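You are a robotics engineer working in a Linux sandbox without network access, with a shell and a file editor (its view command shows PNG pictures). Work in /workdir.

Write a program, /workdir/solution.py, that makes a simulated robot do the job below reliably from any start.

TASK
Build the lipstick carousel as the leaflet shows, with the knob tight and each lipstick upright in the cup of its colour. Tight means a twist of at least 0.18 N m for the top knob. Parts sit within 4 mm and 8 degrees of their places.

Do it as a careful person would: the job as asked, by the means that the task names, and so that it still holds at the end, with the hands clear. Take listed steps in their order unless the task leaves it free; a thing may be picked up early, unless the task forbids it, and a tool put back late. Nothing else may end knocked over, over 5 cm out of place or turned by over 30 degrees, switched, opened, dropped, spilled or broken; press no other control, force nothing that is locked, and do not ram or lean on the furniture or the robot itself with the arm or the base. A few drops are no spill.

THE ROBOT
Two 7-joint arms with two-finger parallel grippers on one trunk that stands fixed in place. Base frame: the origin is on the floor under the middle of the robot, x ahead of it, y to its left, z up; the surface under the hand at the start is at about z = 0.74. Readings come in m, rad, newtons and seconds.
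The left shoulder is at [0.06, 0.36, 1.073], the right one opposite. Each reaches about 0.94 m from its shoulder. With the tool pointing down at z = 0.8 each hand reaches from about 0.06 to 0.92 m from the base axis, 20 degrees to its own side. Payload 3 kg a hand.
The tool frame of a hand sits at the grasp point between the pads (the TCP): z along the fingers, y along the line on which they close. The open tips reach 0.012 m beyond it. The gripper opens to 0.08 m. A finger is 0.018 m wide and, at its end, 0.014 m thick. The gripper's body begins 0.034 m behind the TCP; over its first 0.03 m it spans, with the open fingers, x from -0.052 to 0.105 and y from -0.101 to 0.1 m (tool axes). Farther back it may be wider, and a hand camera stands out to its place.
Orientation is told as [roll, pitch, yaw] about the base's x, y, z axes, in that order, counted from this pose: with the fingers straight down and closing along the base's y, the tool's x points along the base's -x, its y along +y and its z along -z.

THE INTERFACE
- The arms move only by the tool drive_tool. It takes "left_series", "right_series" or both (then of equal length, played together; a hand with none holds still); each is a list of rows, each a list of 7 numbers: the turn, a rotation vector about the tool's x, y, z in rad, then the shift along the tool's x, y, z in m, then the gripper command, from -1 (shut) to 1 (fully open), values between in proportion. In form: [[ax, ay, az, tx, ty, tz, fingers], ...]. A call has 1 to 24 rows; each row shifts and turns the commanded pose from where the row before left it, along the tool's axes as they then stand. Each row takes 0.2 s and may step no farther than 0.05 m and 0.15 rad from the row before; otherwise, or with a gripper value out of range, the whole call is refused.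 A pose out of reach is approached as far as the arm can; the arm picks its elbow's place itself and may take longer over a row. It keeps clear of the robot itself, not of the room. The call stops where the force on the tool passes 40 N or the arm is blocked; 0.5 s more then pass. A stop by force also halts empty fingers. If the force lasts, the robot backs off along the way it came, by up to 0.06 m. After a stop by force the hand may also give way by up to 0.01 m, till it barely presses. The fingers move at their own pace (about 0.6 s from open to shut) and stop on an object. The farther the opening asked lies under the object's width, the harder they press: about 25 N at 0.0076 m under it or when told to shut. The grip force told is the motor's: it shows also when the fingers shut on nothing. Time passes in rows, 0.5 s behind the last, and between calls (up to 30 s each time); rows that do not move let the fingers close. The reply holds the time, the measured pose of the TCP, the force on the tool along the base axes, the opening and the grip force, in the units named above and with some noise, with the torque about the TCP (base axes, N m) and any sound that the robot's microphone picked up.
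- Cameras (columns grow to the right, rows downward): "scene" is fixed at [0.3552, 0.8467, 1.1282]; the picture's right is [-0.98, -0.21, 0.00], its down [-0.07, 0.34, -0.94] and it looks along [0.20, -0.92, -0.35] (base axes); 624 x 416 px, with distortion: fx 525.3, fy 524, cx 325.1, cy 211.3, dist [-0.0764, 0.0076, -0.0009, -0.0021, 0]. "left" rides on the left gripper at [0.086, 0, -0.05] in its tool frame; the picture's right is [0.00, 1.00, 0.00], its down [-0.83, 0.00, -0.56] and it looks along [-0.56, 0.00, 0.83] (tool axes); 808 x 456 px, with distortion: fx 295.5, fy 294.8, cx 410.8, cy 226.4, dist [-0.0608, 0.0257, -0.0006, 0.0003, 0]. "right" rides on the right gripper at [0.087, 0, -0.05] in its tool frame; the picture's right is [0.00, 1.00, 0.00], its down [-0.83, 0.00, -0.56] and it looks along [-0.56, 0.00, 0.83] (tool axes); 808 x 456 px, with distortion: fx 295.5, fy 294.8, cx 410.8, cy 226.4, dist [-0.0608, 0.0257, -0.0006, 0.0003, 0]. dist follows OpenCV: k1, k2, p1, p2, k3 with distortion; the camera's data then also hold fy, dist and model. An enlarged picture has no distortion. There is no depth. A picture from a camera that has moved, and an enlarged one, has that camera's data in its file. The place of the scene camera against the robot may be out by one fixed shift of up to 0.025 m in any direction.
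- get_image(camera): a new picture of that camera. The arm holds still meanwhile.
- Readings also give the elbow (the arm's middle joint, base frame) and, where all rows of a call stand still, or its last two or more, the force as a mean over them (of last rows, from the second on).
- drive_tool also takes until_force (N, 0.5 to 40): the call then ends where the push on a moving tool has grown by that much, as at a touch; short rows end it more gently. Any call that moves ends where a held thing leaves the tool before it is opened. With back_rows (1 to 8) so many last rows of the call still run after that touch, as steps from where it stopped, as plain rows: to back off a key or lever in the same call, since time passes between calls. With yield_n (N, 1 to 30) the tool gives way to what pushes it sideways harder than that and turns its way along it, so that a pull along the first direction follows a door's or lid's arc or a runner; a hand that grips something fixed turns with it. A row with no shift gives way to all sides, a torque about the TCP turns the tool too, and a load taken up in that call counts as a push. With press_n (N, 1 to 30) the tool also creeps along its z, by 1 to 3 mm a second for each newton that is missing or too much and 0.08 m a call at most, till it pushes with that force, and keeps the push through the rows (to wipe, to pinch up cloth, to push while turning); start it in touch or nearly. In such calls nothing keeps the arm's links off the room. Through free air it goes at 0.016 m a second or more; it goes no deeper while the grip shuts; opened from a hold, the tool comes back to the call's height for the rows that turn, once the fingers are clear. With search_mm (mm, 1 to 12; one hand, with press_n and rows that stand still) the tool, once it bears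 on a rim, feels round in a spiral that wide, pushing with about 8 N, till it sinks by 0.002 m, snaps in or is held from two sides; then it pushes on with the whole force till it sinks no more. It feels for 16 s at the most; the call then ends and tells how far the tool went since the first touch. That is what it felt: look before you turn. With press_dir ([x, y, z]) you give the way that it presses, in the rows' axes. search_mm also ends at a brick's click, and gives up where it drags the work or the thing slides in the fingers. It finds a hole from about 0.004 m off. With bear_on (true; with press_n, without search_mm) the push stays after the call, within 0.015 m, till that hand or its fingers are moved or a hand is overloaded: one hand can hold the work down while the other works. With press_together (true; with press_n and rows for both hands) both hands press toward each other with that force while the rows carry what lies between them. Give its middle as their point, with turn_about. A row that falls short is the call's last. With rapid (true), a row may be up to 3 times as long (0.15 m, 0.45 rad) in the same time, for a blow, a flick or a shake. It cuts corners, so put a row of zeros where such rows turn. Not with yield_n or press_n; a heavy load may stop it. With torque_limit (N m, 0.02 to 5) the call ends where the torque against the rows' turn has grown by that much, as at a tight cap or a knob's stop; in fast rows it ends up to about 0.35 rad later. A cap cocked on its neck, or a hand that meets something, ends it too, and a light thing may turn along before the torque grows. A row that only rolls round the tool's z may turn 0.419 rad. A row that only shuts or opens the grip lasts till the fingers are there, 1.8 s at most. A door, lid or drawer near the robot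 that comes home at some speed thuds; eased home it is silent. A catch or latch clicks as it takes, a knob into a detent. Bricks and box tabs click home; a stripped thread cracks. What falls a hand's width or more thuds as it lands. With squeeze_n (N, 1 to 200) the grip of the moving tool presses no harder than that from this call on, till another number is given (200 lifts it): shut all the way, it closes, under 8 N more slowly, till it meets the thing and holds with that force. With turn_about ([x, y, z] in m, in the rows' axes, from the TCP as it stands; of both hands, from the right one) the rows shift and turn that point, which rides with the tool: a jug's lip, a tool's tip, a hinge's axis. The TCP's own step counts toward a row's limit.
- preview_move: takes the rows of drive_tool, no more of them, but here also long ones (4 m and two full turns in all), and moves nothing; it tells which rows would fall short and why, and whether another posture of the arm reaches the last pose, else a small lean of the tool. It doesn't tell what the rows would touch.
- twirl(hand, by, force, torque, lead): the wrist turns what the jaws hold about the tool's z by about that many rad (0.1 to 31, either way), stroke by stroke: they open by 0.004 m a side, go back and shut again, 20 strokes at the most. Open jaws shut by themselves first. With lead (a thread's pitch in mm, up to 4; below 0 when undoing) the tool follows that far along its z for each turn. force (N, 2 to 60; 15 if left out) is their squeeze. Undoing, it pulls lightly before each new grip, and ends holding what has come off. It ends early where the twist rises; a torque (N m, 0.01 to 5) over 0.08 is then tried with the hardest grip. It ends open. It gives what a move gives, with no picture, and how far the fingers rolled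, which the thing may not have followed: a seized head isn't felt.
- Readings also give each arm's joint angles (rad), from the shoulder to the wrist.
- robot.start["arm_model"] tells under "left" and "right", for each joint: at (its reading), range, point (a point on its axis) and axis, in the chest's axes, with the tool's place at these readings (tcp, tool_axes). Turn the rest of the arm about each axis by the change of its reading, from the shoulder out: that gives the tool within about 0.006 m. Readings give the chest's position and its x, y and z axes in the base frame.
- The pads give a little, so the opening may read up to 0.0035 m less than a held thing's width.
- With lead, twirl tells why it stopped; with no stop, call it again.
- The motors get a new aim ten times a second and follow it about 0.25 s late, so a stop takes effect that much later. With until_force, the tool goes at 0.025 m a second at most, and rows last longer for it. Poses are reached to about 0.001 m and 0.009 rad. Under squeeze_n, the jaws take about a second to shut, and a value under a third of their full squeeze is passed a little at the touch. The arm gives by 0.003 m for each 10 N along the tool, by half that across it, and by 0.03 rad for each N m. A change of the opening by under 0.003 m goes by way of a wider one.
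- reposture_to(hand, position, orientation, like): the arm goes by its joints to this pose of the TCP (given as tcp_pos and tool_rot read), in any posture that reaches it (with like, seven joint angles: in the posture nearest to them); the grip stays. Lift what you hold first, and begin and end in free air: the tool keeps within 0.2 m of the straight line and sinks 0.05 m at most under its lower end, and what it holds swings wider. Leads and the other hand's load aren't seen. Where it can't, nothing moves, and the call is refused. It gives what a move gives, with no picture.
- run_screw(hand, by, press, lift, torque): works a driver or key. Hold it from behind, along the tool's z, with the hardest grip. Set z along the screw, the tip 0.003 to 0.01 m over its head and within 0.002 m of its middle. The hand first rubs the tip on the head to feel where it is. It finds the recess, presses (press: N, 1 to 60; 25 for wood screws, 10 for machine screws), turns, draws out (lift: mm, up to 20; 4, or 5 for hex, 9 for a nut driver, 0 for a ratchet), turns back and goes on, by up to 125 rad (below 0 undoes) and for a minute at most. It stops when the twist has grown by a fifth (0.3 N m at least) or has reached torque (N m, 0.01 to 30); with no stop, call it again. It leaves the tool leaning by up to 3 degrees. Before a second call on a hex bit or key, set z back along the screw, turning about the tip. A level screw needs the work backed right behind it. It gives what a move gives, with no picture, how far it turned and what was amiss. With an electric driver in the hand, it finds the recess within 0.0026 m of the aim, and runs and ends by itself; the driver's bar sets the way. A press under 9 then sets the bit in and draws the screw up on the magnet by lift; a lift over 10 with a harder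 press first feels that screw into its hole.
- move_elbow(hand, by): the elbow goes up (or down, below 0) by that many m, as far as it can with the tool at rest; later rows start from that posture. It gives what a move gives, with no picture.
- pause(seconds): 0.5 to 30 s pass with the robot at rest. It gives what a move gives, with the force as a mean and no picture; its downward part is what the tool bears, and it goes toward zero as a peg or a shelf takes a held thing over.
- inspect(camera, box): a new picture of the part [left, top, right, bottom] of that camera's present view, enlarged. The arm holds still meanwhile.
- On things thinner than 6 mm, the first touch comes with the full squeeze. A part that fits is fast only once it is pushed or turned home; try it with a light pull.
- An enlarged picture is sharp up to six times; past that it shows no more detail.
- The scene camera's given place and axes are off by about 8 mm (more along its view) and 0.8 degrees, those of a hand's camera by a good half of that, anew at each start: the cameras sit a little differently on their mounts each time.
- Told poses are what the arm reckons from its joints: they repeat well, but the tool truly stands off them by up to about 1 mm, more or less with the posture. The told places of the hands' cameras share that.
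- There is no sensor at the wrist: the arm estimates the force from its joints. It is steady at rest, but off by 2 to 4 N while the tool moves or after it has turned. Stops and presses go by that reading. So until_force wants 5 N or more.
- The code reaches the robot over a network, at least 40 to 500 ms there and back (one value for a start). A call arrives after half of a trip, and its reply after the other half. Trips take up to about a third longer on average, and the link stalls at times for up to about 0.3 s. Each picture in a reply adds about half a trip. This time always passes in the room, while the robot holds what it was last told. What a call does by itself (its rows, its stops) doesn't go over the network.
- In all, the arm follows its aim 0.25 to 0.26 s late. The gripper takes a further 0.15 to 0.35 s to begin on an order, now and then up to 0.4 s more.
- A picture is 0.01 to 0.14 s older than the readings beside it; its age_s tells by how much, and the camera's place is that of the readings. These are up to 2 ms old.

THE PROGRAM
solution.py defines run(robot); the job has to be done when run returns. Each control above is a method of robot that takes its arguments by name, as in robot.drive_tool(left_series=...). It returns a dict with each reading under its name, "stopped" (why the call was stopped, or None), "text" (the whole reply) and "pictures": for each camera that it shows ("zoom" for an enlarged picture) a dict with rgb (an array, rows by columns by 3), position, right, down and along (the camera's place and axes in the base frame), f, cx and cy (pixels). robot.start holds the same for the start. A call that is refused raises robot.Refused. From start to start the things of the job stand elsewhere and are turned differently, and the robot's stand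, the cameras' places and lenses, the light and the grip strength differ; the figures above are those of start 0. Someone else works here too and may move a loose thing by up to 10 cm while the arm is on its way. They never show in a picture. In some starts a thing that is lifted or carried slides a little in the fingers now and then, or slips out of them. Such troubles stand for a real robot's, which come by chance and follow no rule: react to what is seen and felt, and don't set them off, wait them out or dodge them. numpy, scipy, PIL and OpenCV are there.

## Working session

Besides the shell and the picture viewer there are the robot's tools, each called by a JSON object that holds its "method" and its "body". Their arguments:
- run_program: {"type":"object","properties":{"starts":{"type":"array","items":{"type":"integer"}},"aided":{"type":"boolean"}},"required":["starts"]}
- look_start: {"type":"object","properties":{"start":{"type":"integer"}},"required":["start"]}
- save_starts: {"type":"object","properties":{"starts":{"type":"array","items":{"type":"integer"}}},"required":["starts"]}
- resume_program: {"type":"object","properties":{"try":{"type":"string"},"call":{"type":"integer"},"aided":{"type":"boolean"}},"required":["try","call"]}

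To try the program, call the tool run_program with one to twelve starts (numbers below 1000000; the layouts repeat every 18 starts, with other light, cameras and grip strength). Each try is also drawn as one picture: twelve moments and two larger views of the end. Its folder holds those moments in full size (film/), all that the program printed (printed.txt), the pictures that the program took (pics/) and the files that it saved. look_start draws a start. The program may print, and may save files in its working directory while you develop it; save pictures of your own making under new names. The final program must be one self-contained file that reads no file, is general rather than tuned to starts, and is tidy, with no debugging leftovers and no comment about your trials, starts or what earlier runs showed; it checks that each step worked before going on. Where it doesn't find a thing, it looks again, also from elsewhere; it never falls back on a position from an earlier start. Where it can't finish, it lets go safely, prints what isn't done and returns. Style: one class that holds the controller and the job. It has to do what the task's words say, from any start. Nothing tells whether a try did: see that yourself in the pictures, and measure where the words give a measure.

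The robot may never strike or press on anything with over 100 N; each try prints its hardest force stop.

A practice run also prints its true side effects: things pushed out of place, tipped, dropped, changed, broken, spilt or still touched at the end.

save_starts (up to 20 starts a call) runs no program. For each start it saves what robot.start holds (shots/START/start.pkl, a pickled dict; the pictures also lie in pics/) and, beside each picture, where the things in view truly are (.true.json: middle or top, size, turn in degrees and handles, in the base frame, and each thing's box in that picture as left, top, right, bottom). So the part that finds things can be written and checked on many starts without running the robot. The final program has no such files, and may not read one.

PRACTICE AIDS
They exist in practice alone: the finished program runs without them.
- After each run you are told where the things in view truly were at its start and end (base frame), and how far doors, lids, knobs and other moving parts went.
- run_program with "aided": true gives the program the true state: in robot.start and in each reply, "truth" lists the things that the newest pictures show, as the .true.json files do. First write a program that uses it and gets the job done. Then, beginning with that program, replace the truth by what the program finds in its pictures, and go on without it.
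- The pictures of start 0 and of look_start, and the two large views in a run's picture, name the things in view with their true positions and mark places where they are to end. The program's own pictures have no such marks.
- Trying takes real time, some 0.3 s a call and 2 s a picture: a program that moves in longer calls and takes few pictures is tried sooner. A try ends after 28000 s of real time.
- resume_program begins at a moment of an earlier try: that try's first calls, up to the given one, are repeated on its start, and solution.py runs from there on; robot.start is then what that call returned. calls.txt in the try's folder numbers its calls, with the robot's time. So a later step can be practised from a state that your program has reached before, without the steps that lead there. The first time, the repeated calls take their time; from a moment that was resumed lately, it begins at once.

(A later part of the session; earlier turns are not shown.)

```bash
cd /workdir && cat src/20_vision.py
```

```text
# ---------------------------------------------------------------------------- pictures

def lens_of(picture):
    return np.array([[picture["f"], 0, picture["cx"]],
                     [0, picture.get("fy", picture["f"]), picture["cy"]], [0, 0, 1]], float)


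def told_camera(picture):
    axes = np.column_stack([picture["right"], picture["down"], picture["along"]])
    return pose(picture["position"], Rotation.from_matrix(axes).as_rotvec())


def make_view(picture, arm, screens):
    """A picture without distortion; screens are the hands and their loads as they stood."""
    lens, rgb = lens_of(picture), np.ascontiguousarray(picture["rgb"], np.uint8)
    if picture.get("dist") is not None:
        maps = cv2.initUndistortRectifyMap(lens, np.array(picture["dist"], float), None, lens,
                                           rgb.shape[1::-1], cv2.CV_32FC1)
        rgb = cv2.remap(rgb, *maps, cv2.INTER_CUBIC, borderMode=cv2.BORDER_REPLICATE)
    return Record(arm=arm, rgb=rgb, lens=lens, told=told_camera(picture), screens=screens,
                  fields={}, tints=[])


def camera_of(view):
    return pose(view.arm.shift) @ view.told @ view.arm.mount_error


def project(view, points):
    """Pixels and depths of points."""
    rays = carried(inv(camera_of(view)), points) @ view.lens.T
    return rays[..., :2] / np.maximum(rays[..., 2:], MM), rays[..., 2]


def sample(image, pixels):
    grid = np.asarray(pixels, np.float32).reshape(len(pixels), -1, 2)
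    return cv2.remap(image, grid, None, cv2.INTER_LINEAR).reshape(*np.shape(pixels)[:-1], -1)


def hidden_by(shape, frame, points, eye, grow):
    """Tells which points a model hides from the eye, with its solids grown by a margin."""
    back = inv(frame)
    start = carried(back, points)[:, None]
    ray = carried(back, eye) - start + 1e-9
    ray *= 1 - 0.035 / norm(ray, axis=2, keepdims=True)  # ends short of the camera's own housing
    x, y, bore, radius, low, high = shape.tubes.T
    dx, dy, flat = start[..., 0] - x, start[..., 1] - y, ray[..., 0] ** 2 + ray[..., 1] ** 2
    nearest = -(dx * ray[..., 0] + dy * ray[..., 1]) / flat
    outer, inner = (np.sqrt(np.maximum(nearest ** 2 + (r ** 2 - dx ** 2 - dy ** 2) / flat, 0))
                    for r in (radius + grow, np.where(bore > 0, bore - grow, 0)))
    ends = [(z - start[..., 2]) / ray[..., 2] for z in (low - grow, high + grow)]
    enter = np.maximum(np.maximum(np.minimum(*ends), nearest - outer), 0)
    leave = np.minimum(np.minimum(np.maximum(*ends), nearest + outer), 1)
    hidden = ((enter < leave) & ((enter < nearest - inner) | (leave > nearest + inner))).any(1)
    for slope in set(shape.boxes[:, 6]):
        boxes, axes = shape.boxes[shape.boxes[:, 6] == slope], pose(turn=(0, slope, 0))[:3, :3]
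        ends = [(boxes[:, :3] + side * (boxes[:, 3:6] + grow) - start @ axes) / (ray @ axes)
                for side in (-1, 1)]
        hidden |= (np.minimum(*ends).max(2).clip(0) < np.maximum(*ends).min(2).clip(max=1)).any(1)
    return hidden


def in_sight(points, thing, view, others):
    pixels, depth = project(view, points)
    seen = (depth > 0.03) & ((pixels > 6) & (pixels < np.subtract(view.rgb.shape[1::-1], 7))).all(1)
    eye, middle = camera_of(view)[:3, 3], carried(thing.pose, thing.shape.middle)
    screens = [(thing.shape, thing.pose, -0.6 * MM)]
    for other in others + [screen for screen in view.screens if screen.shape is not thing.shape]:
        offset, ray = carried(other.pose, other.shape.middle) - middle, eye - middle
        aside = norm(offset - ray * np.clip(offset @ ray / (ray @ ray), 0, 1))
        if other is not thing and aside < other.shape.size + thing.shape.size:
            screens.append((other.shape, other.pose, 0.8 * MM))
    for shape, frame, grow in screens:
        seen[seen] = ~hidden_by(shape, frame, points[seen], eye, grow)
    return seen


def outline(thing, view, others):
    """The visible edge points of a thing, and the edges' normals in the picture."""
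    camera = camera_of(view)
    eye = carried(inv(thing.pose), camera[:3, 3])
    points = [thing.shape.edges[:, :3]]
    normals = [np.cross(points[0] - eye, thing.shape.edges[:, 3:])]
    x, y, radius, z, slope = thing.shape.walls.T
    grazing = (radius - np.tan(slope) * (eye[2] - z)) / np.hypot(eye[0] - x, eye[1] - y)
    for side in (-1, 1):
        angle = np.arctan2(eye[1] - y, eye[0] - x) + side * np.arccos(grazing.clip(-1, 1))
        cos, sin = np.cos(angle), np.sin(angle)
        points.append(np.c_[x + radius * cos, y + radius * sin, z][abs(grazing) < 1])
        normals.append(np.c_[cos, sin, np.tan(slope)][abs(grazing) < 1])
    points = carried(thing.pose, np.vstack(points))
    normals = np.vstack(normals) @ thing.pose[:3, :3].T @ camera[:3, :2]
    seen = in_sight(points, thing, view, others)
    return points[seen], normals[seen] / (norm(normals[seen], axis=1, keepdims=True) + 1e-12)


def edge_field(image):
    """Edge energy in units of the grain: two channels for its direction, one for its sum."""
    image = cv2.GaussianBlur(image.astype(np.float32), (0, 0), 0.7)
    dx, dy = (cv2.Scharr(image, -1, *order, scale=1 / 32) for order in ((1, 0), (0, 1)))
    xx, yy, xy, light = (cv2.transform(part, np.ones((1, 3))) for part in
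                         (dx * dx, dy * dy, dx * dy, image))
    energy = xx + yy
    grain = 8 * np.median(np.r_[energy[light > 0][::7], 0]) + (0.004 * light) ** 2 + 0.1
    return cv2.merge([(xx - yy) / grain, 2 * xy / grain, energy / grain])


def edge_response(view, level, pixels, normals):
    """Energy of the edges that have these normals, and its share of all there is."""
    if level not in view.fields:
        image = view.rgb.astype(np.float32)
        for _ in range(level):
            image = cv2.pyrDown(image)
        view.fields[level] = edge_field(image)
    field = sample(view.fields[level], pixels / 2 ** level)
    nx, ny = (normals[..., axis].reshape(len(pixels), -1) for axis in (0, 1))
    energy = field[..., 0] * (nx * nx - ny * ny) + field[..., 1] * 2 * nx * ny
    return energy, energy / (field[..., 2] + 1)


def level_for(view, depth, grain):
    """How often a view has to be halved for a pixel to cover about this length."""
    return int(np.clip(np.round(np.log2(grain * view.lens[0, 0] / np.mean(depth))), 0, 4))


def tone(rgb):
    """Warmth, magenta and brightness of pixels, on a logarithmic scale."""
    mix = np.array([[3, 3, 2], [0, -6, 2], [-3, 3, 2]], np.float32) / 6
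    return np.log(np.asarray(rgb, np.float32) + 8) @ mix


def table_tone(views):
    """The tone of the table, the greenest large surface; it tells a camera's cast and gain."""
    grid = list(product(spaced(*WORK_AREA[0], 0.01), spaced(*WORK_AREA[1], 0.01), [TABLE]))
    rgb = np.vstack([sample(view.rgb, project(view, grid)[0]) for view in views])
    tones = tone(rgb[rgb.min(1) > 20])
    low, high = np.percentile(tones[:, 1], (8, 28))
    return np.median(tones[(tones[:, 1] >= low) & (tones[:, 1] <= high)], 0)


def likeness(tones, tints):
    """From 0 to 1: how well tones, taken against the table's, suit colours of the models."""
    colour = np.array(list(COLOURS.values()), np.float32)[tints]
    hue = colour[..., 0] + 1j * (colour[..., 1] - 0.08)
    off = tones - colour[..., :3]
    aside = (off[..., 0] + 1j * off[..., 1]) * (abs(hue) / hue)
    misfit = ((aside.real / (0.03 + 0.28 * abs(hue))) ** 2
              + (aside.imag / (0.03 + 0.06 * abs(hue))) ** 2 + (off[..., 2] / colour[..., 3]) ** 2)
    return 1 / (1 + (misfit / 5) ** 2)


# ----------------------------------------------------------------------- fitting models

def edge_offsets(thing, view, others, spread):
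    """Finds a thing's edges in a view, up to spread (m) from where its pose puts them.

    Returns the edge points, the directions in which they are off, how far, and their weights.
    """
    points, normals = outline(thing, view, others)
    if len(points) < 8:
        return None
    pixels, depth = project(view, points)
    level = level_for(view, depth, min(spread / 3, max(spread / 8, MM)))
    start, metres = pixels, depth / view.lens[0, 0]
    reach = int(spread / metres.mean() / 2 ** level)
    if spread > 2.5 * MM and reach > 1:
        shifts = np.array(list(product(range(-reach, reach + 1), repeat=2)))
        support = edge_response(view, level, pixels[:, None] + shifts * 2 ** level, normals)[1]
        support = support.mean(0) * (1 - 0.15 * (shifts ** 2).sum(1) / reach ** 2)
        start = pixels + shifts[np.argmax(support)] * 2 ** level
    steps = np.arange(-4, 5)
    probes = start[:, None] + normals[:, None] * steps[:, None] * 2 ** level
    energy, share = edge_response(view, level, probes, normals)
    strength = np.sqrt(energy.clip(0))
    before, here, after = strength[:, :-2], strength[:, 1:-1], strength[:, 2:]
    merit = ((here > before) & (here >= after)) * share[:, 1:-1].clip(0)
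    best = np.arange(len(points)), np.argmax(merit * here ** 0.5 / (4 + steps[1:-1] ** 2), 1)
    peak = steps[1:-1] + (after - before) / np.maximum(2 * (2 * here - before - after), 1e-6)
    found = start + normals * peak[best].clip(-4, 4)[:, None] * 2 ** level
    rays = (found - view.lens[:2, 2]) / view.lens.diagonal()[:2]
    ways = np.c_[normals, -(normals * rays).sum(1)] @ camera_of(view)[:3, :3].T
    noise = np.hypot(0.4 * metres * 2 ** level, 0.1 * MM)
    return Record(points=points, ways=ways, noise=noise, weight=merit[best] ** 2,
                  offset=((found - pixels) * normals).sum(1) * metres)


def fit(groups, views, others, spread, cameras=()):
    """Moves things until their edges lie on those in the views, from up to spread (m) away.

    Each group holds things that move alike, and their slack: how far they may be expected to
    shift and turn (m and rad, base axes, or a 6 x 6 root of the covariance). Each item of
    cameras holds an arm to calibrate alongside, and the slack of its mount_error and shift.
    """
    roots = [np.diag(slack) if np.ndim(slack) == 1 else slack for _, slack in [*groups, *cameras]]
    shares = np.split(block_diag(*roots), np.cumsum([len(root) for root in roots]))
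    things = {id(thing): thing for members, _ in groups for thing in members}.values()
    things = [(thing, thing.pose, sum(share for share, (members, _) in zip(shares, groups)
                                      if among(thing, members))) for thing in things]
    arms = [(arm, arm.mount_error, arm.shift, share)
            for (arm, _), share in zip(cameras, shares[len(groups):])]

    def assume(state):
        for thing, start, share in things:
            thing.pose = nudged(start, share @ state)
        for arm, mount_error, shift, share in arms:
            change = share @ state
            arm.mount_error = mount_error @ pose(change[:3], change[3:6])
            arm.shift = shift + change[6:]

    def equations(width):
        yield shares[0][:0], [], [], []
        for (thing, _, share), view in product(things, views):
            seen = edge_offsets(thing, view, others, width)
            if seen is None:
                continue
            slopes = np.c_[seen.ways, np.cross(seen.points - thing.pose[:3, 3], seen.ways)] @ share
            for arm, _, _, share in arms:
                if arm is view.arm:
                    axes, eye = camera_of(view)[:3, :3], camera_of(view)[:3, 3]
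                    levers = np.cross(seen.points - eye, seen.ways)
                    slopes -= np.c_[seen.ways @ axes, levers @ axes, seen.ways] @ share
            yield slopes, seen.offset, seen.noise, seen.weight / np.sqrt(len(seen.points))

    def descend(widths):
        state = np.zeros(shares[0].shape[1])
        for width in widths:
            assume(state)
            slopes, offset, noise, weight = map(np.concatenate, zip(*equations(width)))
            step = np.zeros(len(state))
            for tolerance in (width, width / 2, width / 4, 0):
                misfit = (offset - slopes @ step) / np.maximum(1.5 * noise, tolerance)
                support = weight / (1 + misfit ** 2)
                weighted = slopes.T * support / noise ** 2
                step = np.linalg.solve(weighted @ slopes + np.eye(len(state)),
                                       weighted @ offset - state)
            state += step
        return Record(state=state, support=support.sum())

    fine = [2 * MM, MM, 0.7 * MM]
    coarse = [width for width in (spread, spread / 2.5) if width > 2.5 * MM]
    assume(max(descend(fine), descend(coarse + fine), key=lambda end: end.support).state)


def skin_tones(thing, view, others):
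    """Tones of a thing's surface where it faces the camera, and the colours it should have."""
    points = carried(thing.pose, thing.shape.skin[:, :3])
    rays = camera_of(view)[:3, 3] - points
    facing = (thing.shape.skin[:, 3:6] @ thing.pose[:3, :3].T * rays).sum(1) / norm(rays, axis=1)
    seen = (facing > 0.25) & in_sight(points, thing, view, others)
    tones = tone(sample(view.rgb, project(view, points)[0])) - view.arm.table_tone
    return tones[seen], thing.shape.skin[seen, 6].astype(int)


def match(thing, views, others):
    """How well the views bear out a thing's pose (0 to 1), and how much of it they show."""
    edges, colours = [np.zeros(0)], [np.zeros(0)]
    for view in views:
        points, normals = outline(thing, view, others)
        if len(points):
            pixels, depth = project(view, points)
            level = level_for(view, depth, 0.5 * MM)
            edges.append(edge_response(view, level, pixels[:, None], normals)[1][:, 0])
            colours.append(likeness(*skin_tones(thing, view, others)))
    edges, colours = np.concatenate(edges), np.concatenate(colours)
    edge, colour = edges.sum() / (len(edges) + 4), (colours.sum() + 0.5) / (len(colours) + 1)
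    return Record(score=max(edge, 0) * np.sqrt(colour), edge=edge, colour=colour,
                  shown=len(edges) / (len(thing.shape.edges) + 2 * len(thing.shape.walls)))


def is_seen(thing, views, others):
    result = match(thing, views, others)
    return result.edge > 0.37 and result.colour > 0.15


def turn_to_fit(thing, views):
    """Turns a thing about its own axis to where its edges and colours suit the views best."""
    shape = thing.shape
    frames = [thing.pose @ spin(angle)
              for angle in spaced(-shape.period / 2, shape.period / 2, MM / shape.radius)]
    edges, ahead, skin = (np.array([carried(frame, points) for frame in frames]) for points in (
        shape.edges[:, :3], shape.edges[:, :3] + 0.1 * MM * shape.edges[:, 3:], shape.skin[:, :3]))
    total = 0
    for view in views:
        pixels, depth = project(view, edges)
        normals = (project(view, ahead)[0] - pixels)[..., ::-1] * (1, -1)
        normals /= norm(normals, axis=-1, keepdims=True) + 1e-12
        level = level_for(view, depth.clip(0.03), 0.7 * MM)
        tones = tone(sample(view.rgb, project(view, skin)[0])) - view.arm.table_tone
        total += (edge_response(view, level, pixels, normals)[1].mean(1)
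                  + 0.3 * likeness(tones, shape.skin[:, 6].astype(int)).mean(1))
    thing.pose = frames[np.argmax(total)]
```

```bash
cd /workdir && cat src/10_shapes.py src/30_search.py; cat dev/devtools.py
```

```text
# ------------------------------------------------------------------ models of the parts
# Sizes are given in mm. A model consists of these tables, one row for each item:
#   tubes: x, y, bore, radius, low, high       boxes: middle, half size, slope about y
#   edges: point, direction                    walls: x, y, radius, z, slope of the normal
#   skin: point, normal, colour                cloud: point
COLUMNS = dict(tubes=(6, 0), boxes=(6, 1), edges=(3, 3), walls=(4, 1), skin=(3, 4), cloud=(3, 0))

# Warmth, magenta and brightness against the table's (see tone), and the brightness's spread.
COLOURS = dict(
    red=(0.53, 0.68, -0.7, 0.45), orange=(0.53, 0.14, -0.25, 0.4), beige=(0.19, 0.1, 0.0, 0.35),
    pink=(0.15, 0.44, 0.0, 0.4), purple=(-0.07, 0.68, -0.5, 0.45), brown=(0.27, 0.17, -0.8, 0.35),
    rose=(0.115, 0.215, 0.1, 0.45), white=(0.025, 0.085, 0.05, 0.5), brass=(0.28, -0.06, -0.3, 0.5),
    steel=(0.005, 0.085, -0.1, 0.55), black=(0.0, 0.1, -1.15, 0.4), table=(0.0, 0.0, 0.0, 0.4),
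    tray=(0.0, 0.055, 0.0, 0.4))


def compass(count):
    return [(np.cos(angle), np.sin(angle)) for angle in spaced(0, TURN, TURN / count)]


def ring(radius, z, x=0, y=0):
    around = compass(int(np.clip(3 * radius, 20, 120)))
    return dict(edges=[(x + radius * c, y + radius * s, z, -s, c, 0) for c, s in around])


def line(start, end, pitch=2.5):
    along = np.subtract(end, start)
    return dict(edges=[(*(start + share * along), *(along / norm(along)))
                       for share in spaced(0, 1, pitch / norm(along))])


def tube(colour, radius, low, high, bore=0, x=0, y=0):
    tint = list(COLOURS).index(colour)
    tall = high - low > 5
    middle = (radius + bore) / 2
    skin = [(x + middle * c, y + middle * s, high, 0, 0, 1, tint) for c, s in compass(10)]
    skin += [(x + radius * c, y + radius * s, z, c, s, 0, tint)
             for z in spaced(low, high, 20) for c, s in compass(10) if tall]
    profile = [(radius, z) for z in (low, *spaced(low, high, 3), high)]
    profile += [(r, high) for r in spaced(bore, radius, 3)]
    cloud = [(x + r * c, y + r * s, z) for r, z in profile for c, s in compass(4 * int(r / 2 + 2))]
    return dict(tubes=[(x, y, bore, radius, low, high)], skin=skin, cloud=cloud,
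                walls=[(x, y, radius, z, 0) for z in spaced(low + 1, high - 1, 2.5) if tall])


def dome(colour, radius, low):
    tint = list(COLOURS).index(colour)
    levels = [(radius * np.cos(slope), low + radius * np.sin(slope), slope)
              for slope in spaced(0, 1.3, 0.05)]
    skin = [(r * c, r * s, z, c * np.cos(slope), s * np.cos(slope), np.sin(slope), tint)
            for r, z, slope in levels[8::8] for c, s in compass(8)]
    return dict(tubes=[(0, 0, 0, r, low, z) for r, z, _ in levels[6::6]], skin=skin,
                walls=[(0, 0, *level) for level in levels],
                cloud=[(r * c, r * s, z) for r, z, _ in levels[::5] for c, s in compass(24)])


def box(xs, ys, zs, colour=None, slope=0.0):
    """A box between the given limits, then sloped about the y axis."""
    axes = pose(turn=(0, slope, 0))[:3, :3]
    middle, half = np.mean([xs, ys, zs], axis=1), np.ptp([xs, ys, zs], axis=1) / 2
    grid = np.stack(np.meshgrid(*(np.linspace(-h, h, int(h / 2 + 2)) for h in half)), -1)
    solid = dict(boxes=[(*middle, *half, slope)],
                 cloud=(middle + grid[(abs(grid) == half).any(-1)]) @ axes.T)
    if colour:
        thin = np.eye(3)[np.argmin(half)]
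        ticks = [(-h, h) if flat else spaced(-h, h, 2 * h / 3) for h, flat in zip(half, thin)]
        solid["skin"] = [(*(axes @ (middle + offset)), *(axes @ (thin * np.sign(offset))),
                          list(COLOURS).index(colour)) for offset in product(*ticks)]
    return solid


def model(*pieces, period=0.0):
    """Joins pieces to a model in metres, which looks the same again after a turn by period."""
    shape = Record(period=period)
    for name, (lengths, others) in COLUMNS.items():
        rows = np.vstack([np.reshape(piece.get(name, ()), (-1, lengths + others))
                          for piece in pieces])
        setattr(shape, name, rows * np.r_[np.full(lengths, MM), np.ones(others)])
    shape.middle = (shape.cloud.min(0) + shape.cloud.max(0)) / 2
    shape.size = norm(shape.cloud - shape.middle, axis=1).max()
    shape.radius = norm(shape.cloud[:, :2], axis=1).max()
    shape.height = shape.cloud[:, 2].max()
    return shape


def slot_ribs():
    for quarter, side, (inner, outer) in product(range(4), (-1, 1), ((15, 23), (71, 79))):
        frame = spin(quarter * TURN / 4)
        yield box(*carried(frame, [(inner, 2.4 * side, 4), (outer, 5.5 * side, 23)]).T)
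        yield line(*carried(frame, [(inner, 5.5 * side, 24), (outer, 5.5 * side, 24)]), 1)
        yield line(*carried(frame, [(inner, 2.4 * side, 22), (outer, 2.4 * side, 22)]), 1)


def cup_place(shade):
    return carried(spin(SHADES.index(shade) * TURN / 6), (43, 0, 4))


def cups():
    for shade in SHADES:
        x, y, floor = cup_place(shade)
        yield from (tube(shade, 13.2, floor, 24, 10.1, x, y), ring(13.25, 24, x, y),
                    ring(13.2, floor, x, y), ring(10.1, 22.4, x, y))


def lipstick(shade):
    return model(tube("brass", 9.25, 0, 26.5), tube(shade, 9.25, 26.5, 72),
                 ring(9.25, 0.3), ring(9.25, 26.6), ring(9.15, 71.1))


def divider():
    half = [(24, 0), (30.9, 0), (30.9, 34), (30.3, 37.1), (28.6, 39.7), (26, 41.4), (23, 42),
            (0, 42)]
    edges = [line((side * x, y, z), (side * next_x, y, next_z))
             for side in (-1, 1) for y in (-2, 2) for (x, z), (next_x, next_z) in pairwise(half)]
    return model(box((-31, 31), (-2, 2), (0, 42), "white"), *edges, period=TURN / 2)


def leaflet():
    slope, side, foot, head = TURN / 12, 210, 6, 303
    corners = carried(pose(turn=(0, slope, 0)),
                      [(0, -side, foot), (0, side, foot), (0, side, head), (0, -side, head)])
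    return model(box((0, 3), (-side, side), (foot, head), "white", slope),
                 *(line(corners[k - 1], corners[k], 8) for k in range(4)), period=TURN)


MODELS = {
    "leaflet": leaflet(),
    "base": model(tube("white", 61.9, 0, 16.5), ring(61.9, 16.1),
                  tube("brass", 5.9, 16.5, 146.4), ring(5.9, 17.4), ring(5.9, 146.4),
                  tube("brass", 3.9, 146.4, 164), ring(3, 163.8)),
    "bearing": model(tube("steel", 19.8, 0, 9, 6.5), ring(19.85, 8.9), ring(8, 9),
                     *(ring(19.8, z) for z in (0, 2.8, 6.2))),
    "large turntable": model(tube("rose", 81.9, 0, 4, 6.5), tube("rose", 81.9, 0, 24, 78.8),
                             ring(81.9, 24), ring(78.8, 24), ring(81.9, 1),
                             tube("rose", 15, 4, 46, 6.5), ring(14.9, 46), ring(6.4, 45),
                             *slot_ribs(), period=TURN / 4),
    "divider": divider(),
    "sleeve": model(tube("brass", 11.8, 0, 22, 6.5), ring(11.8, 22), ring(11.9, 0), ring(8, 22)),
    "small turntable": model(tube("white", 57.9, 0, 4, 6.5), ring(57.9, 3.9), *cups(),
                             tube("white", 12, 4, 42, 6.5), ring(11.9, 42), ring(6.4, 41.2),
                             period=TURN),
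    "washer": model(tube("black", 14.8, 0, 8, 4.5), ring(14.9, 7.9), ring(14.7, 0.3),
                    ring(4.5, 7.8)),
    "knob": model(tube("brass", 13, 0, 11.8), dome("brass", 13, 11.8), ring(12.9, 0.2)),
    **{shade + " lipstick": lipstick(shade) for shade in SHADES},
}

CAMERA_TILT = 0.5965
CAMERA_MOUNT = pose((0.0863, 0, -0.0503), (0, -CAMERA_TILT, 0)) @ spin(TURN / 4)


@cache
def gripper(opening, margin=0):
    """Model of a hand in its tool frame, grown by a margin except at its pads and tips (mm)."""
    taper = [(9, 15.5, (5, 12)), (9, 18.5, (-6, 5)), (10, 22, (-18, -6)), (11, 27, (-34, -18))]
    fingers = [box((-half - margin, half + margin),
                   side * (opening / 2 + np.array([0, thickness + margin])), zs)
               for side, (half, thickness, zs) in product((-1, 1), taper)]
    body = [[(-20, 20), (-102, 102), (-42, -34)], [(-25, 25), (-102, 102), (-66, -42)],
            [(-32, 32), (-102, 102), (-104, -66)], [(-52, -30), (-16, 16), (-86, -46)],
            [(30, 80), (-6, 6), (-100, -72)], [(-45, 45), (-90, 90), (-145, -104)]]
    camera = np.add([[37.4], [0], [-105.2]], (-14.5 - margin, 14.5 + margin))
    return model(*fingers, box(*camera, slope=-CAMERA_TILT),
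                 *(box(*np.add(limits, (-margin, margin))) for limits in body))


@cache
def wrist(side, margin=0):
    """Points on the housing of a wrist, in the frame that wrist_frame gives."""
    radius = 52 + 2 * margin
    return MM * np.array([(88 + radius * c, side * y, -208 + radius * s) for c, s in compass(48)
                          for y in spaced(-130 - 2 * margin, 55 + 2 * margin, 7)])


# ----------------------------------------------------------------------- finding things

GRID = 2 * MM


def tinted(view, tint):
    """A picture of how well each pixel suits a colour of the models, from 0 to 255."""
    if not view.tints:
        tones = tone(cv2.resize(view.rgb, None, fx=0.5, fy=0.5)) - view.arm.table_tone
        view.tints = [np.uint8(255 * likeness(tones, k)) for k in range(len(COLOURS))]
    return cv2.resize(view.tints[tint], view.rgb.shape[1::-1])


def evidence_maps(views, others, area):
    """Returns a function that maps the edges or a colour at a height, as the views agree."""
    xs, ys = np.meshgrid(*(np.arange(low, high, GRID) for low, high in area))
    size, coarse = xs.shape[::-1], np.dstack([xs, ys, 0 * xs])[2::5, 2::5]

    def from_above(view, image, z):
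        plane = [[GRID, 0, area[0][0]], [0, GRID, area[1][0]], [0, 0, z], [0, 0, 1]]
        return cv2.warpPerspective(image, view.lens @ inv(camera_of(view))[:3] @ plane, size,
                                   flags=cv2.INTER_LINEAR | cv2.WARP_INVERSE_MAP)

    @cache
    def trust(index, z):
        view, points = views[index], coarse.reshape(-1, 3) + z * UP
        eye = camera_of(view)[:3, 3]
        seen = sample(view.rgb, project(view, coarse + z * UP)[0]).any(2).ravel()
        for screen in view.screens + [other for other in others if other.name == "leaflet"]:
            seen[seen] = ~hidden_by(screen.shape, screen.pose, points[seen], eye, 0)
        weight = seen / (1 + (norm((points - eye)[:, :2], axis=1) / 0.3) ** 2)
        return weight.reshape(coarse.shape[:2]).astype(np.float32)

    @cache
    def evidence(z, tint):
        total, weights = 0, 0.1
        for index, view in enumerate(views):
            if tint is None:
                field = edge_field(from_above(view, view.rgb, z))
                value = (field[..., 0] + 1j * field[..., 1]) / (field[..., 2] + 1)
            else:
                value = from_above(view, tinted(view, tint), z) / np.float32(255)
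            weight = cv2.resize(trust(index, z), size)
            total, weights = total + weight * value, weights + weight
        return total / weights if tint is None else np.float16(total / weights)

    return evidence


def likelihood(shape, rest, evidence, stride):
    """Maps how well a model in a resting pose suits the evidence at each place of the area."""
    ways, edges = shape.edges[:, 3:] @ rest[:3, :3].T, carried(rest, shape.edges[:, :3])
    level = (abs(ways[:, 2]) < 0.1) & (edges[:, 2] > TABLE + 3 * MM)
    level &= ~hidden_by(shape, rest, edges, 100 * UP, -0.6 * MM)
    cores = carried(rest, shape.skin[:, :3] - 2 * MM * shape.skin[:, 3:6])
    probes = [(edges[k], None, -complex(ways[k, 0], -ways[k, 1]) ** 2)
              for k in np.flatnonzero(level)[::level.sum() // 40 + 1]]
    probes += [(cores[k], int(shape.skin[k, 6]), 1.0)
               for k in range(0, len(cores), len(cores) // 50 + 1)]
    total = None
    for (x, y, z), tint, factor in probes:
        down, right = round(y / GRID), round(x / GRID)
        layer = evidence(round(z / 0.008 + 0.25) * 0.008, tint)
        if total is None:
            total = np.zeros(np.floor_divide(layer.shape, stride), np.float32)
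        layer = layer[down % stride::stride, right % stride::stride]
        source, target = (tuple(slice(max(sign * k, 0), max(n + min(sign * k, 0), 0)) for k, n in
                                zip((down // stride, right // stride), total.shape))
                          for sign in (1, -1))
        total[target] += (layer[source] * factor).real
    return total / len(probes)


def likely_poses(shape, rests, evidence, area):
    """Yields poses on the table, from those at which the evidence suits a model best."""
    stride = 2 if shape.size > 0.05 else 1
    maps = np.array([likelihood(shape, rest, evidence, stride) for rest in rests])
    best = maps.max(0)
    while best.max() > max(0.4 * maps.max(), 0.15):
        row, column = np.unravel_index(np.argmax(best), best.shape)
        place = np.array(area)[:, 0] + GRID * stride * np.array([column, row])
        yield pose((*place, 0)) @ rests[np.argmax(maps[:, row, column])]
        cv2.circle(best, (int(column), int(row)), int(max(0.6 * shape.size, 0.02) / GRID / stride),
                   0, -1)


def lying_pose(name):
    """A part on its side at height 0, with its top toward x."""
    frame = pose(turn=(0, TURN / 4, 0)) @ spin(TURN / 4) @ pose(-MODELS[name].middle)
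    return raised(frame, -carried(frame, MODELS[name].cloud)[:, 2].min())


def resting_poses(name, level, fallen):
    """Yields a list of poses for each way in which a part may rest on a level."""
    shape = MODELS[name]
    angles = (spaced(-0.3, 0.3, 0.024) if name == "leaflet"
              else spaced(0, shape.period, 5 * MM / shape.radius))
    yield [raised(spin(angle), level) for angle in angles]
    if fallen and name.endswith(("divider", "sleeve", "knob", "lipstick")):
        yield [raised(spin(angle), level) @ lying_pose(name)
               for angle in spaced(0, TURN, 6 * MM / shape.size)]


def overlap(thing, other):
    """Whether the middle of one thing lies in the other."""
    middle = carried(thing.pose, thing.shape.middle)
    if other.name == "leaflet":
        x, y, _ = carried(inv(other.pose), middle)
        return x > 0 and abs(y) < other.shape.cloud[:, 1].max()
    x, y, z = carried(inv(other.pose), middle)
    inside = np.hypot(x, y) < other.shape.radius + 0.005 and -0.02 < z < other.shape.height + 0.04
    return inside and (other.name != "divider" or abs(y) < 0.012)


def table_slack(thing, shift=0.005, rise=0.003):
    return [shift, shift, rise, 0, 0, 0.1 if thing.shape.period or is_lying(thing) else 0]


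def slack_along(frame, slack):
    """A slack that is given along the axes of a frame, in the form that fit takes."""
    return block_diag(frame[:3, :3], frame[:3, :3]) * slack


def highlight(thing, views, others):
    """How much brighter a thing's top is than what lies round it."""
    points = carried(thing.pose, thing.shape.cloud)
    top = points[points[:, 2] > points[:, 2].max() - MM]
    around = top.mean(0) + 1.1 * thing.shape.size * np.c_[compass(40), np.zeros(40)]
    gains = []
    for view in views:
        inner, outer = (tone(sample(view.rgb, project(view, spots)[0]))
                        [in_sight(spots, thing, view, others), 2] for spots in (top, around))
        if min(len(inner), len(outer)) > 10:
            gains.append(np.percentile(inner, 75) - np.median(outer))
    return np.median(gains or 0)


def examined(name, guess, views, others, spread):
    """A thing of this name, fitted to the views from a guess, and scored."""
    offer = Record(name=name, shape=MODELS[name], pose=guess)
    fit([([offer], table_slack(offer, spread))], views, others, spread)
    if name.endswith("turntable") and match(offer, views, others).score > 0.2:
        turn_to_fit(offer, views)
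        fit([([offer], table_slack(offer, spread))], views, others, spread)
    offer.score = match(offer, views, others).score
    if name == "divider":  # a tray's rim has like edges, but does not stand out as bright
        offer.score *= np.interp(highlight(offer, views, others), (0, 0.35), (0.5, 1.15))
    DEBUG(offer, Record(**{**vars(match(offer, views, others)), 'score': offer.score}))  #dev
    return offer


def search(wanted, views, others, area=WORK_AREA, spread=0.005, least=0.42, level=TABLE,
           fallen=False):
    """Looks for the wanted things in the views, and gives a pose to each one that it finds."""
    evidence, sites = evidence_maps(views, others, area), []
    names = [thing.name for thing in wanted]

    def is_free(name, frame):
        return not any(overlap(Record(shape=MODELS[name], pose=frame), other) for other in others)

    for name, rests in ((name, rests) for name in dict.fromkeys(names)
                        for rests in resting_poses(name, level, fallen)):
        guesses = (guess for guess in likely_poses(MODELS[name], rests, evidence, area)
                   if is_free(name, guess))
        for guess in islice(guesses, 2 * names.count(name) + 3):
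            offer = max((examined(name, raised(guess, floor - TABLE), views, others, spread)
                         for floor in (TABLE, TRAY)), key=lambda offer: offer.score)
            if offer.score > least and is_free(name, offer.pose):
                site = next((site for site in sites if overlap(offer, site[0])), None)
                sites.append([offer]) if site is None else site.append(offer)
    choices = [[max(site, key=lambda offer: offer.score * (offer.name == name)) for site in sites]
               for name in names]
    scores = np.array([[offer.score * (offer.name == name) for offer in row]
                       for name, row in zip(names, choices)])
    for row, column in zip(*linear_sum_assignment(scores, maximize=True)):
        if scores[row, column]:
            wanted[row].pose = choices[row][column].pose




import pickle as _pickle, time as _time
np.set_printoptions(suppress=True, precision=1, linewidth=250, legacy='1.25')
_D = Record(log=None, truth={}, calls=[], n=0, pic=-1, snaps=None, t0=_time.time())
def DEBUG(*a): pass
def _fmt(a):
    if isinstance(a, (float, np.floating)): return f'{a:.4g}'
    if isinstance(a, np.ndarray) and a.size and abs(a).max() < 1.3 and a.size == 3 and a[2] > 0.7 and a[0] > 0.2: return '[' + ' '.join(f'{x:.4f}' for x in a) + ']'
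    if isinstance(a, (list, tuple)): return '(' + ' '.join(map(_fmt, a)) + ')'
    return str(a)
def LOG(*a):
    if _D.log is None: _D.log = open('log.txt', 'w')
    print(_D.n, *map(_fmt, a), file=_D.log, flush=True)
def _kind(n):
    n = n.replace('new ', '')
    return {'carousel base': 'base', 'black collar': 'washer', 'top knob': 'knob', 'thrust bearing': 'bearing', 'large pink turntable': 'large turntable', 'spacer sleeve': 'sleeve', 'small cream turntable': 'small turntable'}.get(n, n)
def SHOW(tag, thing, views, job):
    if thing.pose is None: return LOG(tag, thing.name, 'MISSING')
    out = ' '.join('%.2f/%.2f/%.2f' % (m.edge, m.colour, m.shown) for m in [match(thing, v, job.standing()) for v in ([[v] for v in views] if len(views) < 5 else [views])])
    mid = carried(thing.pose, thing.shape.middle)
    c = [t for t in _D.truth if _kind(t['name']) == thing.name]
    if c:
        t = min(c, key=lambda t: norm(mid - t['centre']))
        out += f" err {(mid - t['centre']) * 1000} tilt {t.get('tilt')}" + (f" yaw {np.degrees(wrapped(yaw_of(thing.pose) - np.radians(t['yaw']), thing.shape.period)):.1f}" if thing.shape.period else '')
    LOG(tag, thing.name, thing.pose[:3, 3], f'{np.degrees(yaw_of(thing.pose)):.1f}' if thing.shape.period else '', f'lean {np.degrees(lean_of(thing.pose)):.0f}' if lean_of(thing.pose) > 0.03 else '', out)
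class RECORD:
    def __init__(s, robot):
        s.robot, s.start, s.Refused = robot, robot.start, robot.Refused
        s.recent = []
    def __getattr__(s, name):
        def call(**args):
            r = getattr(s.robot, name)(**args); _D.n += 1
            if _D.n > 1100 or _time.time() - _D.t0 > 4200: raise SystemExit('watchdog')
            if r.get('pictures'):
                _D.pic += 1
                s.recent = (s.recent if _D.n < 32 else s.recent[-1:]) + [r.get('truth') or []]
                _D.truth = list({(t['name'], tuple(np.round(t['centre'], 1)) if 'divider' not in t['name'] else tuple(t['centre'])): t for l in s.recent for t in l}.values())
            extra = [l for l in r['text'].split('\n') if l and not l.startswith(('every row', 'stops so far', 'left_', 'right_', 'chest', 't:', 'left joints', 'right joints'))]
            if extra and not r.get('pictures'): LOG('    TEXT', name, r.get('t'), ' | '.join(extra)[:400])
            return r
        return call
def PEEK(job, arm):
    if not _D.truth: return ''
    job.look(arm, job.base.pose[:3, 3] + 0.165 * UP, 0.02)
    return [(t['name'][:8], t['centre'], t['yaw']) for t in job.robot.recent[-1] if t['name'] in ('top knob', 'carousel base')]
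def TAG(view, picture):
    view.source = _D.pic, {k: v for k, v in picture.items() if k != 'rgb'}
    return view
class _Snap(_pickle.Pickler):
    def persistent_id(s, o):
        if isinstance(o, RECORD): return ('robot',)
        if isinstance(o, np.ndarray) and o.size > 50000: return ('big',)
        if isinstance(o, Record) and hasattr(o, 'cloud'):
            for n, m in MODELS.items():
                if m is o: return ('model', n)
            return ('gripper', round(2000 * (abs(o.boxes[0, 1]) - o.boxes[0, 4])))
def SNAP(name, job, *args):
    if _D.pic < 0: return
    if _D.snaps is None: _D.snaps = open('snaps.pkl', 'wb')
    _Snap(_D.snaps).dump((_D.n, name, _D.truth, (vars(job), *args))); _D.snaps.flush()
```

```bash
cd /workdir && cat dev/ends.py; python dev/ends.py 028; ls runs | tail -20; cat dev/lg.sh; cat dev/fake.py; cat dev/w1.py; cat dev/util.py
```

```text
"python ends.py BATCH : the carousel in the last get_image pictures of each run"
from util import *
ims=[]
for d in sorted(glob.glob(f'runs/{sys.argv[1]}_*')):
    pics=[p for p in sorted(glob.glob(f'{d}/pics/*.png'),key=lambda p:int(p.split('/')[-1].split('_')[0]))]
    im=cv2.imread(pics[-2])[...,::-1]; im=cv2.resize(im[130:370,290:530][::-1,::-1],None,fx=1.55,fy=1.55,interpolation=cv2.INTER_CUBIC)
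    im=np.ascontiguousarray(np.clip(im*1.25,0,255).astype(np.uint8)); cv2.putText(im,d.split('start')[1],(4,18),0,.6,(255,255,0),2); ims.append(im)
mont(ims,'my/a.png',4,False,1)
026_start226
026_start227
026_start229
026_start231
026_start233
026_start247
027_start231
028_start252
028_start253
028_start254
028_start256
028_start257
028_start259
028_start260
028_start261
028_start263
028_start265
028_start267
029_start253
030_start263
#!/bin/sh
# compact log view: dev/lg.sh RUN [extra exclusions]
grep -v -E "bias|settle|survey|watcher| track |${2:-zzzz}" /workdir/runs/$1/log.txt | sed 's/stopped in row/STOP/g; s/ (\(left\|right\) hand): the force on the tool changed by as much as was asked; the commanded pose now lies on the row.s line, as far along as the tool got/ force/; s/ (\(left\|right\) hand): the torque grew by the amount asked; the commanded pose is now the measured one/ torque/; s/TEXT drive_tool/T/; s/  */ /g' | cut -c1-230
"kinematic stand-in that checks the program's flow; vision is stubbed with stored poses"
from util import *
det=pickle.load(open('my/det.pkl','rb'))
class Fake:
    replaying=True
    class Refused(Exception): pass
    def __init__(s):
        s.start=pickle.load(open('shots/0/start.pkl','rb')); s.r=dict(s.start); s.t=0; s.pics=0
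        s.T={h:pose(s.r[h+'_tcp_pos'],Rotation.from_euler('xyz',s.r[h+'_tool_rot']).as_rotvec())@DOWN for h in('left','right')}
    def rep(s,**k):
        for h,T in s.T.items(): s.r[h+'_tcp_pos']=T[:3,3].tolist(); s.r[h+'_tool_rot']=Rotation.from_matrix((T@DOWN)[:3,:3]).as_euler('xyz').tolist()
        return {**s.r,'t':round(s.t,1),'text':'','pictures':{},'stopped':None,**k}
    def drive_tool(s,**k):
        json.dumps(k)
        for h in s.T:
            rows=k.get(h+'_series')
            if rows is None: continue
            assert 1<=len(rows)<=24,len(rows)
            for r in rows:
                roll=norm(r[:2])+norm(r[3:6])==0
                assert norm(r[:3])<=(0.419 if roll else 0.15) and norm(r[3:6])<=0.05 and abs(r[6])<=1,r
                s.T[h]=s.T[h]@pose(r[3:6],r[:3]); s.t+=.2
            w=(r[6]+1)*.04
            if w==0 and s.r[h+'_grip_force']<5: s.r[h+'_grip_width']=grip_on(s.job.step.thing).width
            elif w: s.r[h+'_grip_width']=w
            s.r[h+'_grip_force']=25*(w==0)
        s.t+=.7; s.tw=0.3*('press_n' in k)
        return s.rep(left_wrist_torque=[0,0,s.tw],right_wrist_torque=[0,0,s.tw])
    def preview_move(s,**k):
        rows=np.array(list(k.values())[0]); assert len(rows)<=24 and norm(rows[:,:3],axis=1).sum()<12 and norm(rows[:,3:6],axis=1).sum()<4; s.t+=.3; return s.rep()
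    def reposture_to(s,**k): json.dumps(k); s.T[k['hand']]=pose(k['position'])@DOWN; return s.rep()
    def move_elbow(s,**k): return s.rep()
    def pause(s,seconds): s.t+=seconds; return s.rep(left_wrist_torque=[0,0,s.tw],right_wrist_torque=[0,0,s.tw])
    def pic(s,c):
        C=s.T[c]@CAMERA_MOUNT; s.pics+=1; return {**s.start['pictures'][c],'position':C[:3,3],'right':C[:3,0],'down':C[:3,1],'along':C[:3,2]}
    def get_image(s,camera): return s.rep(pictures={camera:s.pic(camera)})
    def inspect(s,camera,box): json.dumps(box); assert 0<=box[0]<box[2]<=808 and 0<=box[1]<box[3]<=456,box; return s.rep(pictures={'zoom':s.pic(camera)})
def one(f):
    robot=Fake(); robot.job=job=CarouselBuilder(robot); T=det[f][1]
    P={id(t):(p if p is not None else pose((0.925,0.333,0.74))) for t,(n,p) in zip(job.things,T)}
    def search(wanted,*a,**k):
        for t in wanted:
            if id(t) in P: t.pose=P[id(t)].copy()
    lose=job.lose
    def lose2(t): P[id(t)]=raised(t.pose,.003); lose(t)
    job.lose=lose2
    arms,V,TR=load(f)
    for n in arms: vars(arms[n]).update(vars(det[f][0][n]))
    sol.evidence_maps=lambda v,o,a: evidence_maps(V,o,a)
    sol.search=search; sol.fit=sol.turn_to_fit=sol.SHOW=lambda *a,**k:None; sol.match=lambda *a:Record(score=1,shown=1,edge=1,colour=1)
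    out=[]
    sol.LOG=lambda *a: out.append(' '.join(map(sol._fmt,a))) if a[0] in('==','SETBACK','corner','  swing') else None
    t0=time.time(); job.build(); print(f'--- layout {num(f)%18} t={robot.t:.0f} pics={robot.pics} cpu={time.time()-t0:.0f}\n'+'\n'.join(l for l in out if len(sys.argv)==2 or 'ASIDE' in l or l[0]=='c' and float(l.split()[-1])>6 or l[0]=='=' and float(l.split('t ')[-1].split()[0])>4.5 or 'SETB' in l),flush=True)
if __name__=='__main__':
    from multiprocessing import Pool
    Pool(2).map(one,[f for f in FILES if len(sys.argv)<2 or str(num(f)%18) in sys.argv],1)
"in-hand fits of dividers with model variants"
from util import *
import io
def variant(k):
    half = [(24, 0), (30.9, 0), (30.9, 34), (30.3, 37.1), (28.6, 39.7), (26, 41.4), (23, 42),(0, 42)]
    edges = [line((side * x, y, z), (side * next_x, y, next_z)) for side in (-1, 1) for y in (-2, 2) for (x, z), (next_x, next_z) in pairwise(half)]
    if k: edges+=[line((x,-1.5,0.3),(x,1.5,0.3),0.25) for x in (-30.6,30.6)]
    vars(MODELS['divider']).update(vars(model(box((-31, 31), (-2, 2), (0, 42), "white"), *edges, period=TURN / 2)))
def one(run):
    out=[]; txt=open(f'runs/{run}/log.txt').read().split('\n')
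    calls=[]; fresh=False
    for l in txt:
        if ' held ' in l: fresh=True
        if 'load divider' in l and fresh: calls.append(int(l.split()[0])); fresh=False
    for k in (0,1):
        variant(k)
        for n,nm,job,(arm,views,_) in snaps(run,'track',calls or [-1]):
            L=[]; sol.LOG=lambda *a:L.append(a); sol.SHOW=sol.SNAP=lambda *a:None
            try: job.track(arm,views)
            except RuntimeError as e: print(run,n,k,e)
            h=[a for a in L if a[0]=='  in hand']
            if h: out.append((run,n,k,np.r_[h[0][1],h[0][2],[match(arm.load,[v],job.standing()).edge for v in views]]))
    return out
from multiprocessing import Pool
R=sum(Pool(2).map(one,sorted(f.split('/')[1] for f in glob.glob('runs/02[568]*/snaps.pkl')),1),[])
pickle.dump(R,open('my/w1.pkl','wb'))
np.set_printoptions(precision=2)
for k in (0,1):
    X=np.array([r[3] for r in R if r[2]==k]); print(k,len(X)); print(np.percentile(X,[0,3,16,50,84,97,100],axis=0))
for r in R:
    if abs(r[3][0])>1.2 or abs(r[3][5])>25 or r[0][-3:] in('263','225'): print(*r)
import os
os.environ['OMP_NUM_THREADS']=os.environ['OPENBLAS_NUM_THREADS']='1'
import sys,glob,pickle,time,json
sys.path.insert(0,'/workdir/dev'); os.chdir('/workdir')
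from sol import *
import sol
from mont import mont
cv2.setNumThreads(1)
np.set_printoptions(suppress=True,precision=3,linewidth=220)
FILES=sorted(glob.glob('runs/01[012]*/D.pkl'),key=lambda f:int(f.split('start')[1].split('/')[0])%18)
def num(f): return int(f.split('start')[1].split('/')[0])
def new_arm(n): return Record(name=n,side=1 if n=='left' else -1,shoulder=np.array([.06,.36 if n=='left' else -.36,1.073]),shift=np.zeros(3),mount_error=np.eye(4),table_tone=np.zeros(3))
def kind(n):
    n=n.replace('new ','')
    return {'carousel base':'base','black collar':'washer','top knob':'knob','thrust bearing':'bearing','large pink turntable':'large turntable','spacer sleeve':'sleeve','small cream turntable':'small turntable'}.get(n,n)
def load(f):
    D=pickle.load(open(f,'rb')); arms={n:new_arm(n) for n in ('left','right')}; V=[]; T={}
    for p in D:
        p['rgb']=cv2.imdecode(p['rgb'],1); v=make_view(p,arms[p['hand']],[Record(shape=gripper(round(p.get('width',0.08)/MM)),pose=told_camera(p)@inv(CAMERA_MOUNT))]); v.tag=p['tag']; V.append(v)
        for t in p.get('truth') or []: T[t['name'],tuple(np.round(t['centre'],2))]=t
    things=[Record(name=kind(t['name']),shape=MODELS[kind(t['name'])],pose=pose([*t['centre'][:2],t['foot_top_z'][0]],UP*np.radians(t['yaw']))) for t in T.values()]
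    return arms,V,things
def draw(view,things,others=None,scale=1,crop=None,gain=1.3):
    im=cv2.resize(np.clip(view.rgb*gain,0,255).astype(np.uint8),None,fx=scale,fy=scale,interpolation=cv2.INTER_CUBIC)
    for t in things:
        X,n=outline(t,view,things if others is None else others)
        for u in (project(view,X)[0]+.5)*scale-.5:
            x,y=np.round(u).astype(int); im[y,x]=(0,255,255)
            if view.lens[0,0]*scale>700: im[y:y+2,x:x+2]=(0,255,255)
    if crop is not None:
        u=((project(view,crop[0])[0]+.5)*scale-.5); im=cv2.getRectSubPix(im,(crop[1],crop[1]),(float(round(u[0]))+.5,float(round(u[1]))+.5))
    return im
def dims(pairs,name):
    "pairs: (thing, view, others); prints corrections of each ring and wall"
    rows=[]; keys={}
    def col(k): return keys.setdefault(k,len(keys))
    for t,v,O in pairs:
        if name not in t.name: continue
        s=edge_offsets(t,v,O,0.001)
        if s is None: continue
        L=carried(inv(t.pose),s.points)*1000; W=s.ways@t.pose[:3,:3]; E=t.shape.edges[:,:3]*1000; C=s.ways@camera_of(v)[:3,:2]
        for X,w,c2,o,n,wt in zip(L,W,C,s.offset*1000,s.noise*1000,s.weight):
            r={col(('t',id(t),k)):w[k] for k in range(3)}; r[col(('t',id(t),3))]=(X[0]*w[1]-X[1]*w[0])/50
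            r.update({col(('v',id(t),id(v),k)):c2[k] for k in range(2)})
            d=norm(E-X,axis=1); edge=d.min()<1e-3; T=t.shape.edges[d.argmin(),3:]; c=np.zeros(2); tag=''
            if t.name=='small turntable':
                for sh in SHADES:
                    q=cup_place(sh)[:2]
                    if norm(X[:2]-q)<15 and (not edge or abs((X[:2]-q)@T[:2])<1e-3): c=q; tag='cup'; r[col(('pitch',0,0,'r'))]=w[:2]@q/norm(q)
            rad=X[:2]-c; R=round(float(norm(rad)),2)
            if t.name=='divider':
                r[col(('y',round(abs(X[1]),2),0,'r'))]=w[1]*np.sign(X[1])
                if abs(T[2])>.5: r[col(('x',round(abs(X[0]),2),0,'r'))]=w[0]*np.sign(X[0])
            elif edge and abs(rad@T[:2])>1e-2:
                k=np.argmin(abs(X[:2])); key=('rib',round(abs(X[k]),2),round(X[2],2)); r[col(key+('r',))]=w[k]*np.sign(X[k]); r[col(key+('z',))]=w[2]
            elif edge:
                key=(tag+'ring',R,round(X[2],2)); r[col(key+('r',))]=w[:2]@rad/R; r[col(key+('z',))]=w[2]
            elif t.name=='knob' and X[2]>t.shape.tubes[0,5]*1000:
                z0=t.shape.tubes[0,5]*1000; q=X-[0,0,z0]; key=('dome',round(norm(q),1),z0); r[col(key+('r',))]=w@q/norm(q); r[col(key+('z',))]=w[2]
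            else: r[col((tag+'wall',R,0,'r'))]=w[:2]@rad/R
            rows.append((r,o,n,wt))
    if not rows: return
    import scipy.sparse as sp
    A=sp.csr_matrix(([x for r in rows for x in r[0].values()],([i for i,r in enumerate(rows) for _ in r[0]],[k for r in rows for k in r[0]])))
    o,n,wt=np.array([r[1:] for r in rows]).T; x=np.zeros(len(keys))
    pr=np.diag([1/{'t':3,'v':.3}.get(k[0],.7)**2 for k in keys])
    for tol in (1,.5,.3,0,0):
        w=.2*wt/n**2/(1+((o-A@x)/np.maximum(1.5*n,tol))**2); H=(A.T@sp.diags(w)@A).toarray()+pr; x=np.linalg.solve(H,A.T@(w*o))
    out=[]
    for k,i in sorted((k,i) for k,i in keys.items() if k[-1]=='r'):
        m=A[:,i].nonzero()[0]; j=keys.get(k[:3]+('z',)); res=(o-A@x)[m]
        out.append(f"{k[0]}({k[1]:g}>{k[1]+x[i]:.2f}"+(f",{k[2]:g}>{k[2]+x[j]:.2f}" if j else '')+f") w{wt[m].mean():.1f} e{np.average(abs(res),weights=w[m]+1e-9):.2f}")
    print(name,len(rows),'; '.join(out))
class _Un(pickle.Unpickler):
    def find_class(s,m,n): return getattr(sol,n) if n=='CarouselBuilder' else super().find_class(m,n)
    def persistent_load(s,k): return MODELS[k[1]] if k[0]=='model' else gripper(k[1]) if k[0]=='gripper' else None
def snaps(run,name=None,calls=None):
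    "yields (call, name, job, args) with the views' pictures restored"
    pics=[p for p in sorted(glob.glob(f'runs/{run}/pics/*.png'),key=lambda p:int(p.split('/')[-1].split('_')[0])) if '/000_' not in p]
    f=open(f'runs/{run}/snaps.pkl','rb')
    while f.peek(1):
        n,nm,truth,args=_Un(f).load()
        if name not in(None,nm) or calls and n not in calls: continue
        for a in args:
            for v in a if isinstance(a,list) else []:
                if hasattr(v,'source'):
                    w=make_view({**v.source[1],'rgb':cv2.imread(pics[v.source[0]])[...,::-1]},v.arm,v.screens); vars(v).update(vars(w)); v.file=pics[v.source[0]]
        job=CarouselBuilder.__new__(CarouselBuilder); vars(job).update(args[0])
        sol._D.truth=truth; sol._D.n=n; sol._D.log=sys.stdout
        yield n,nm,job,args[1:]
```

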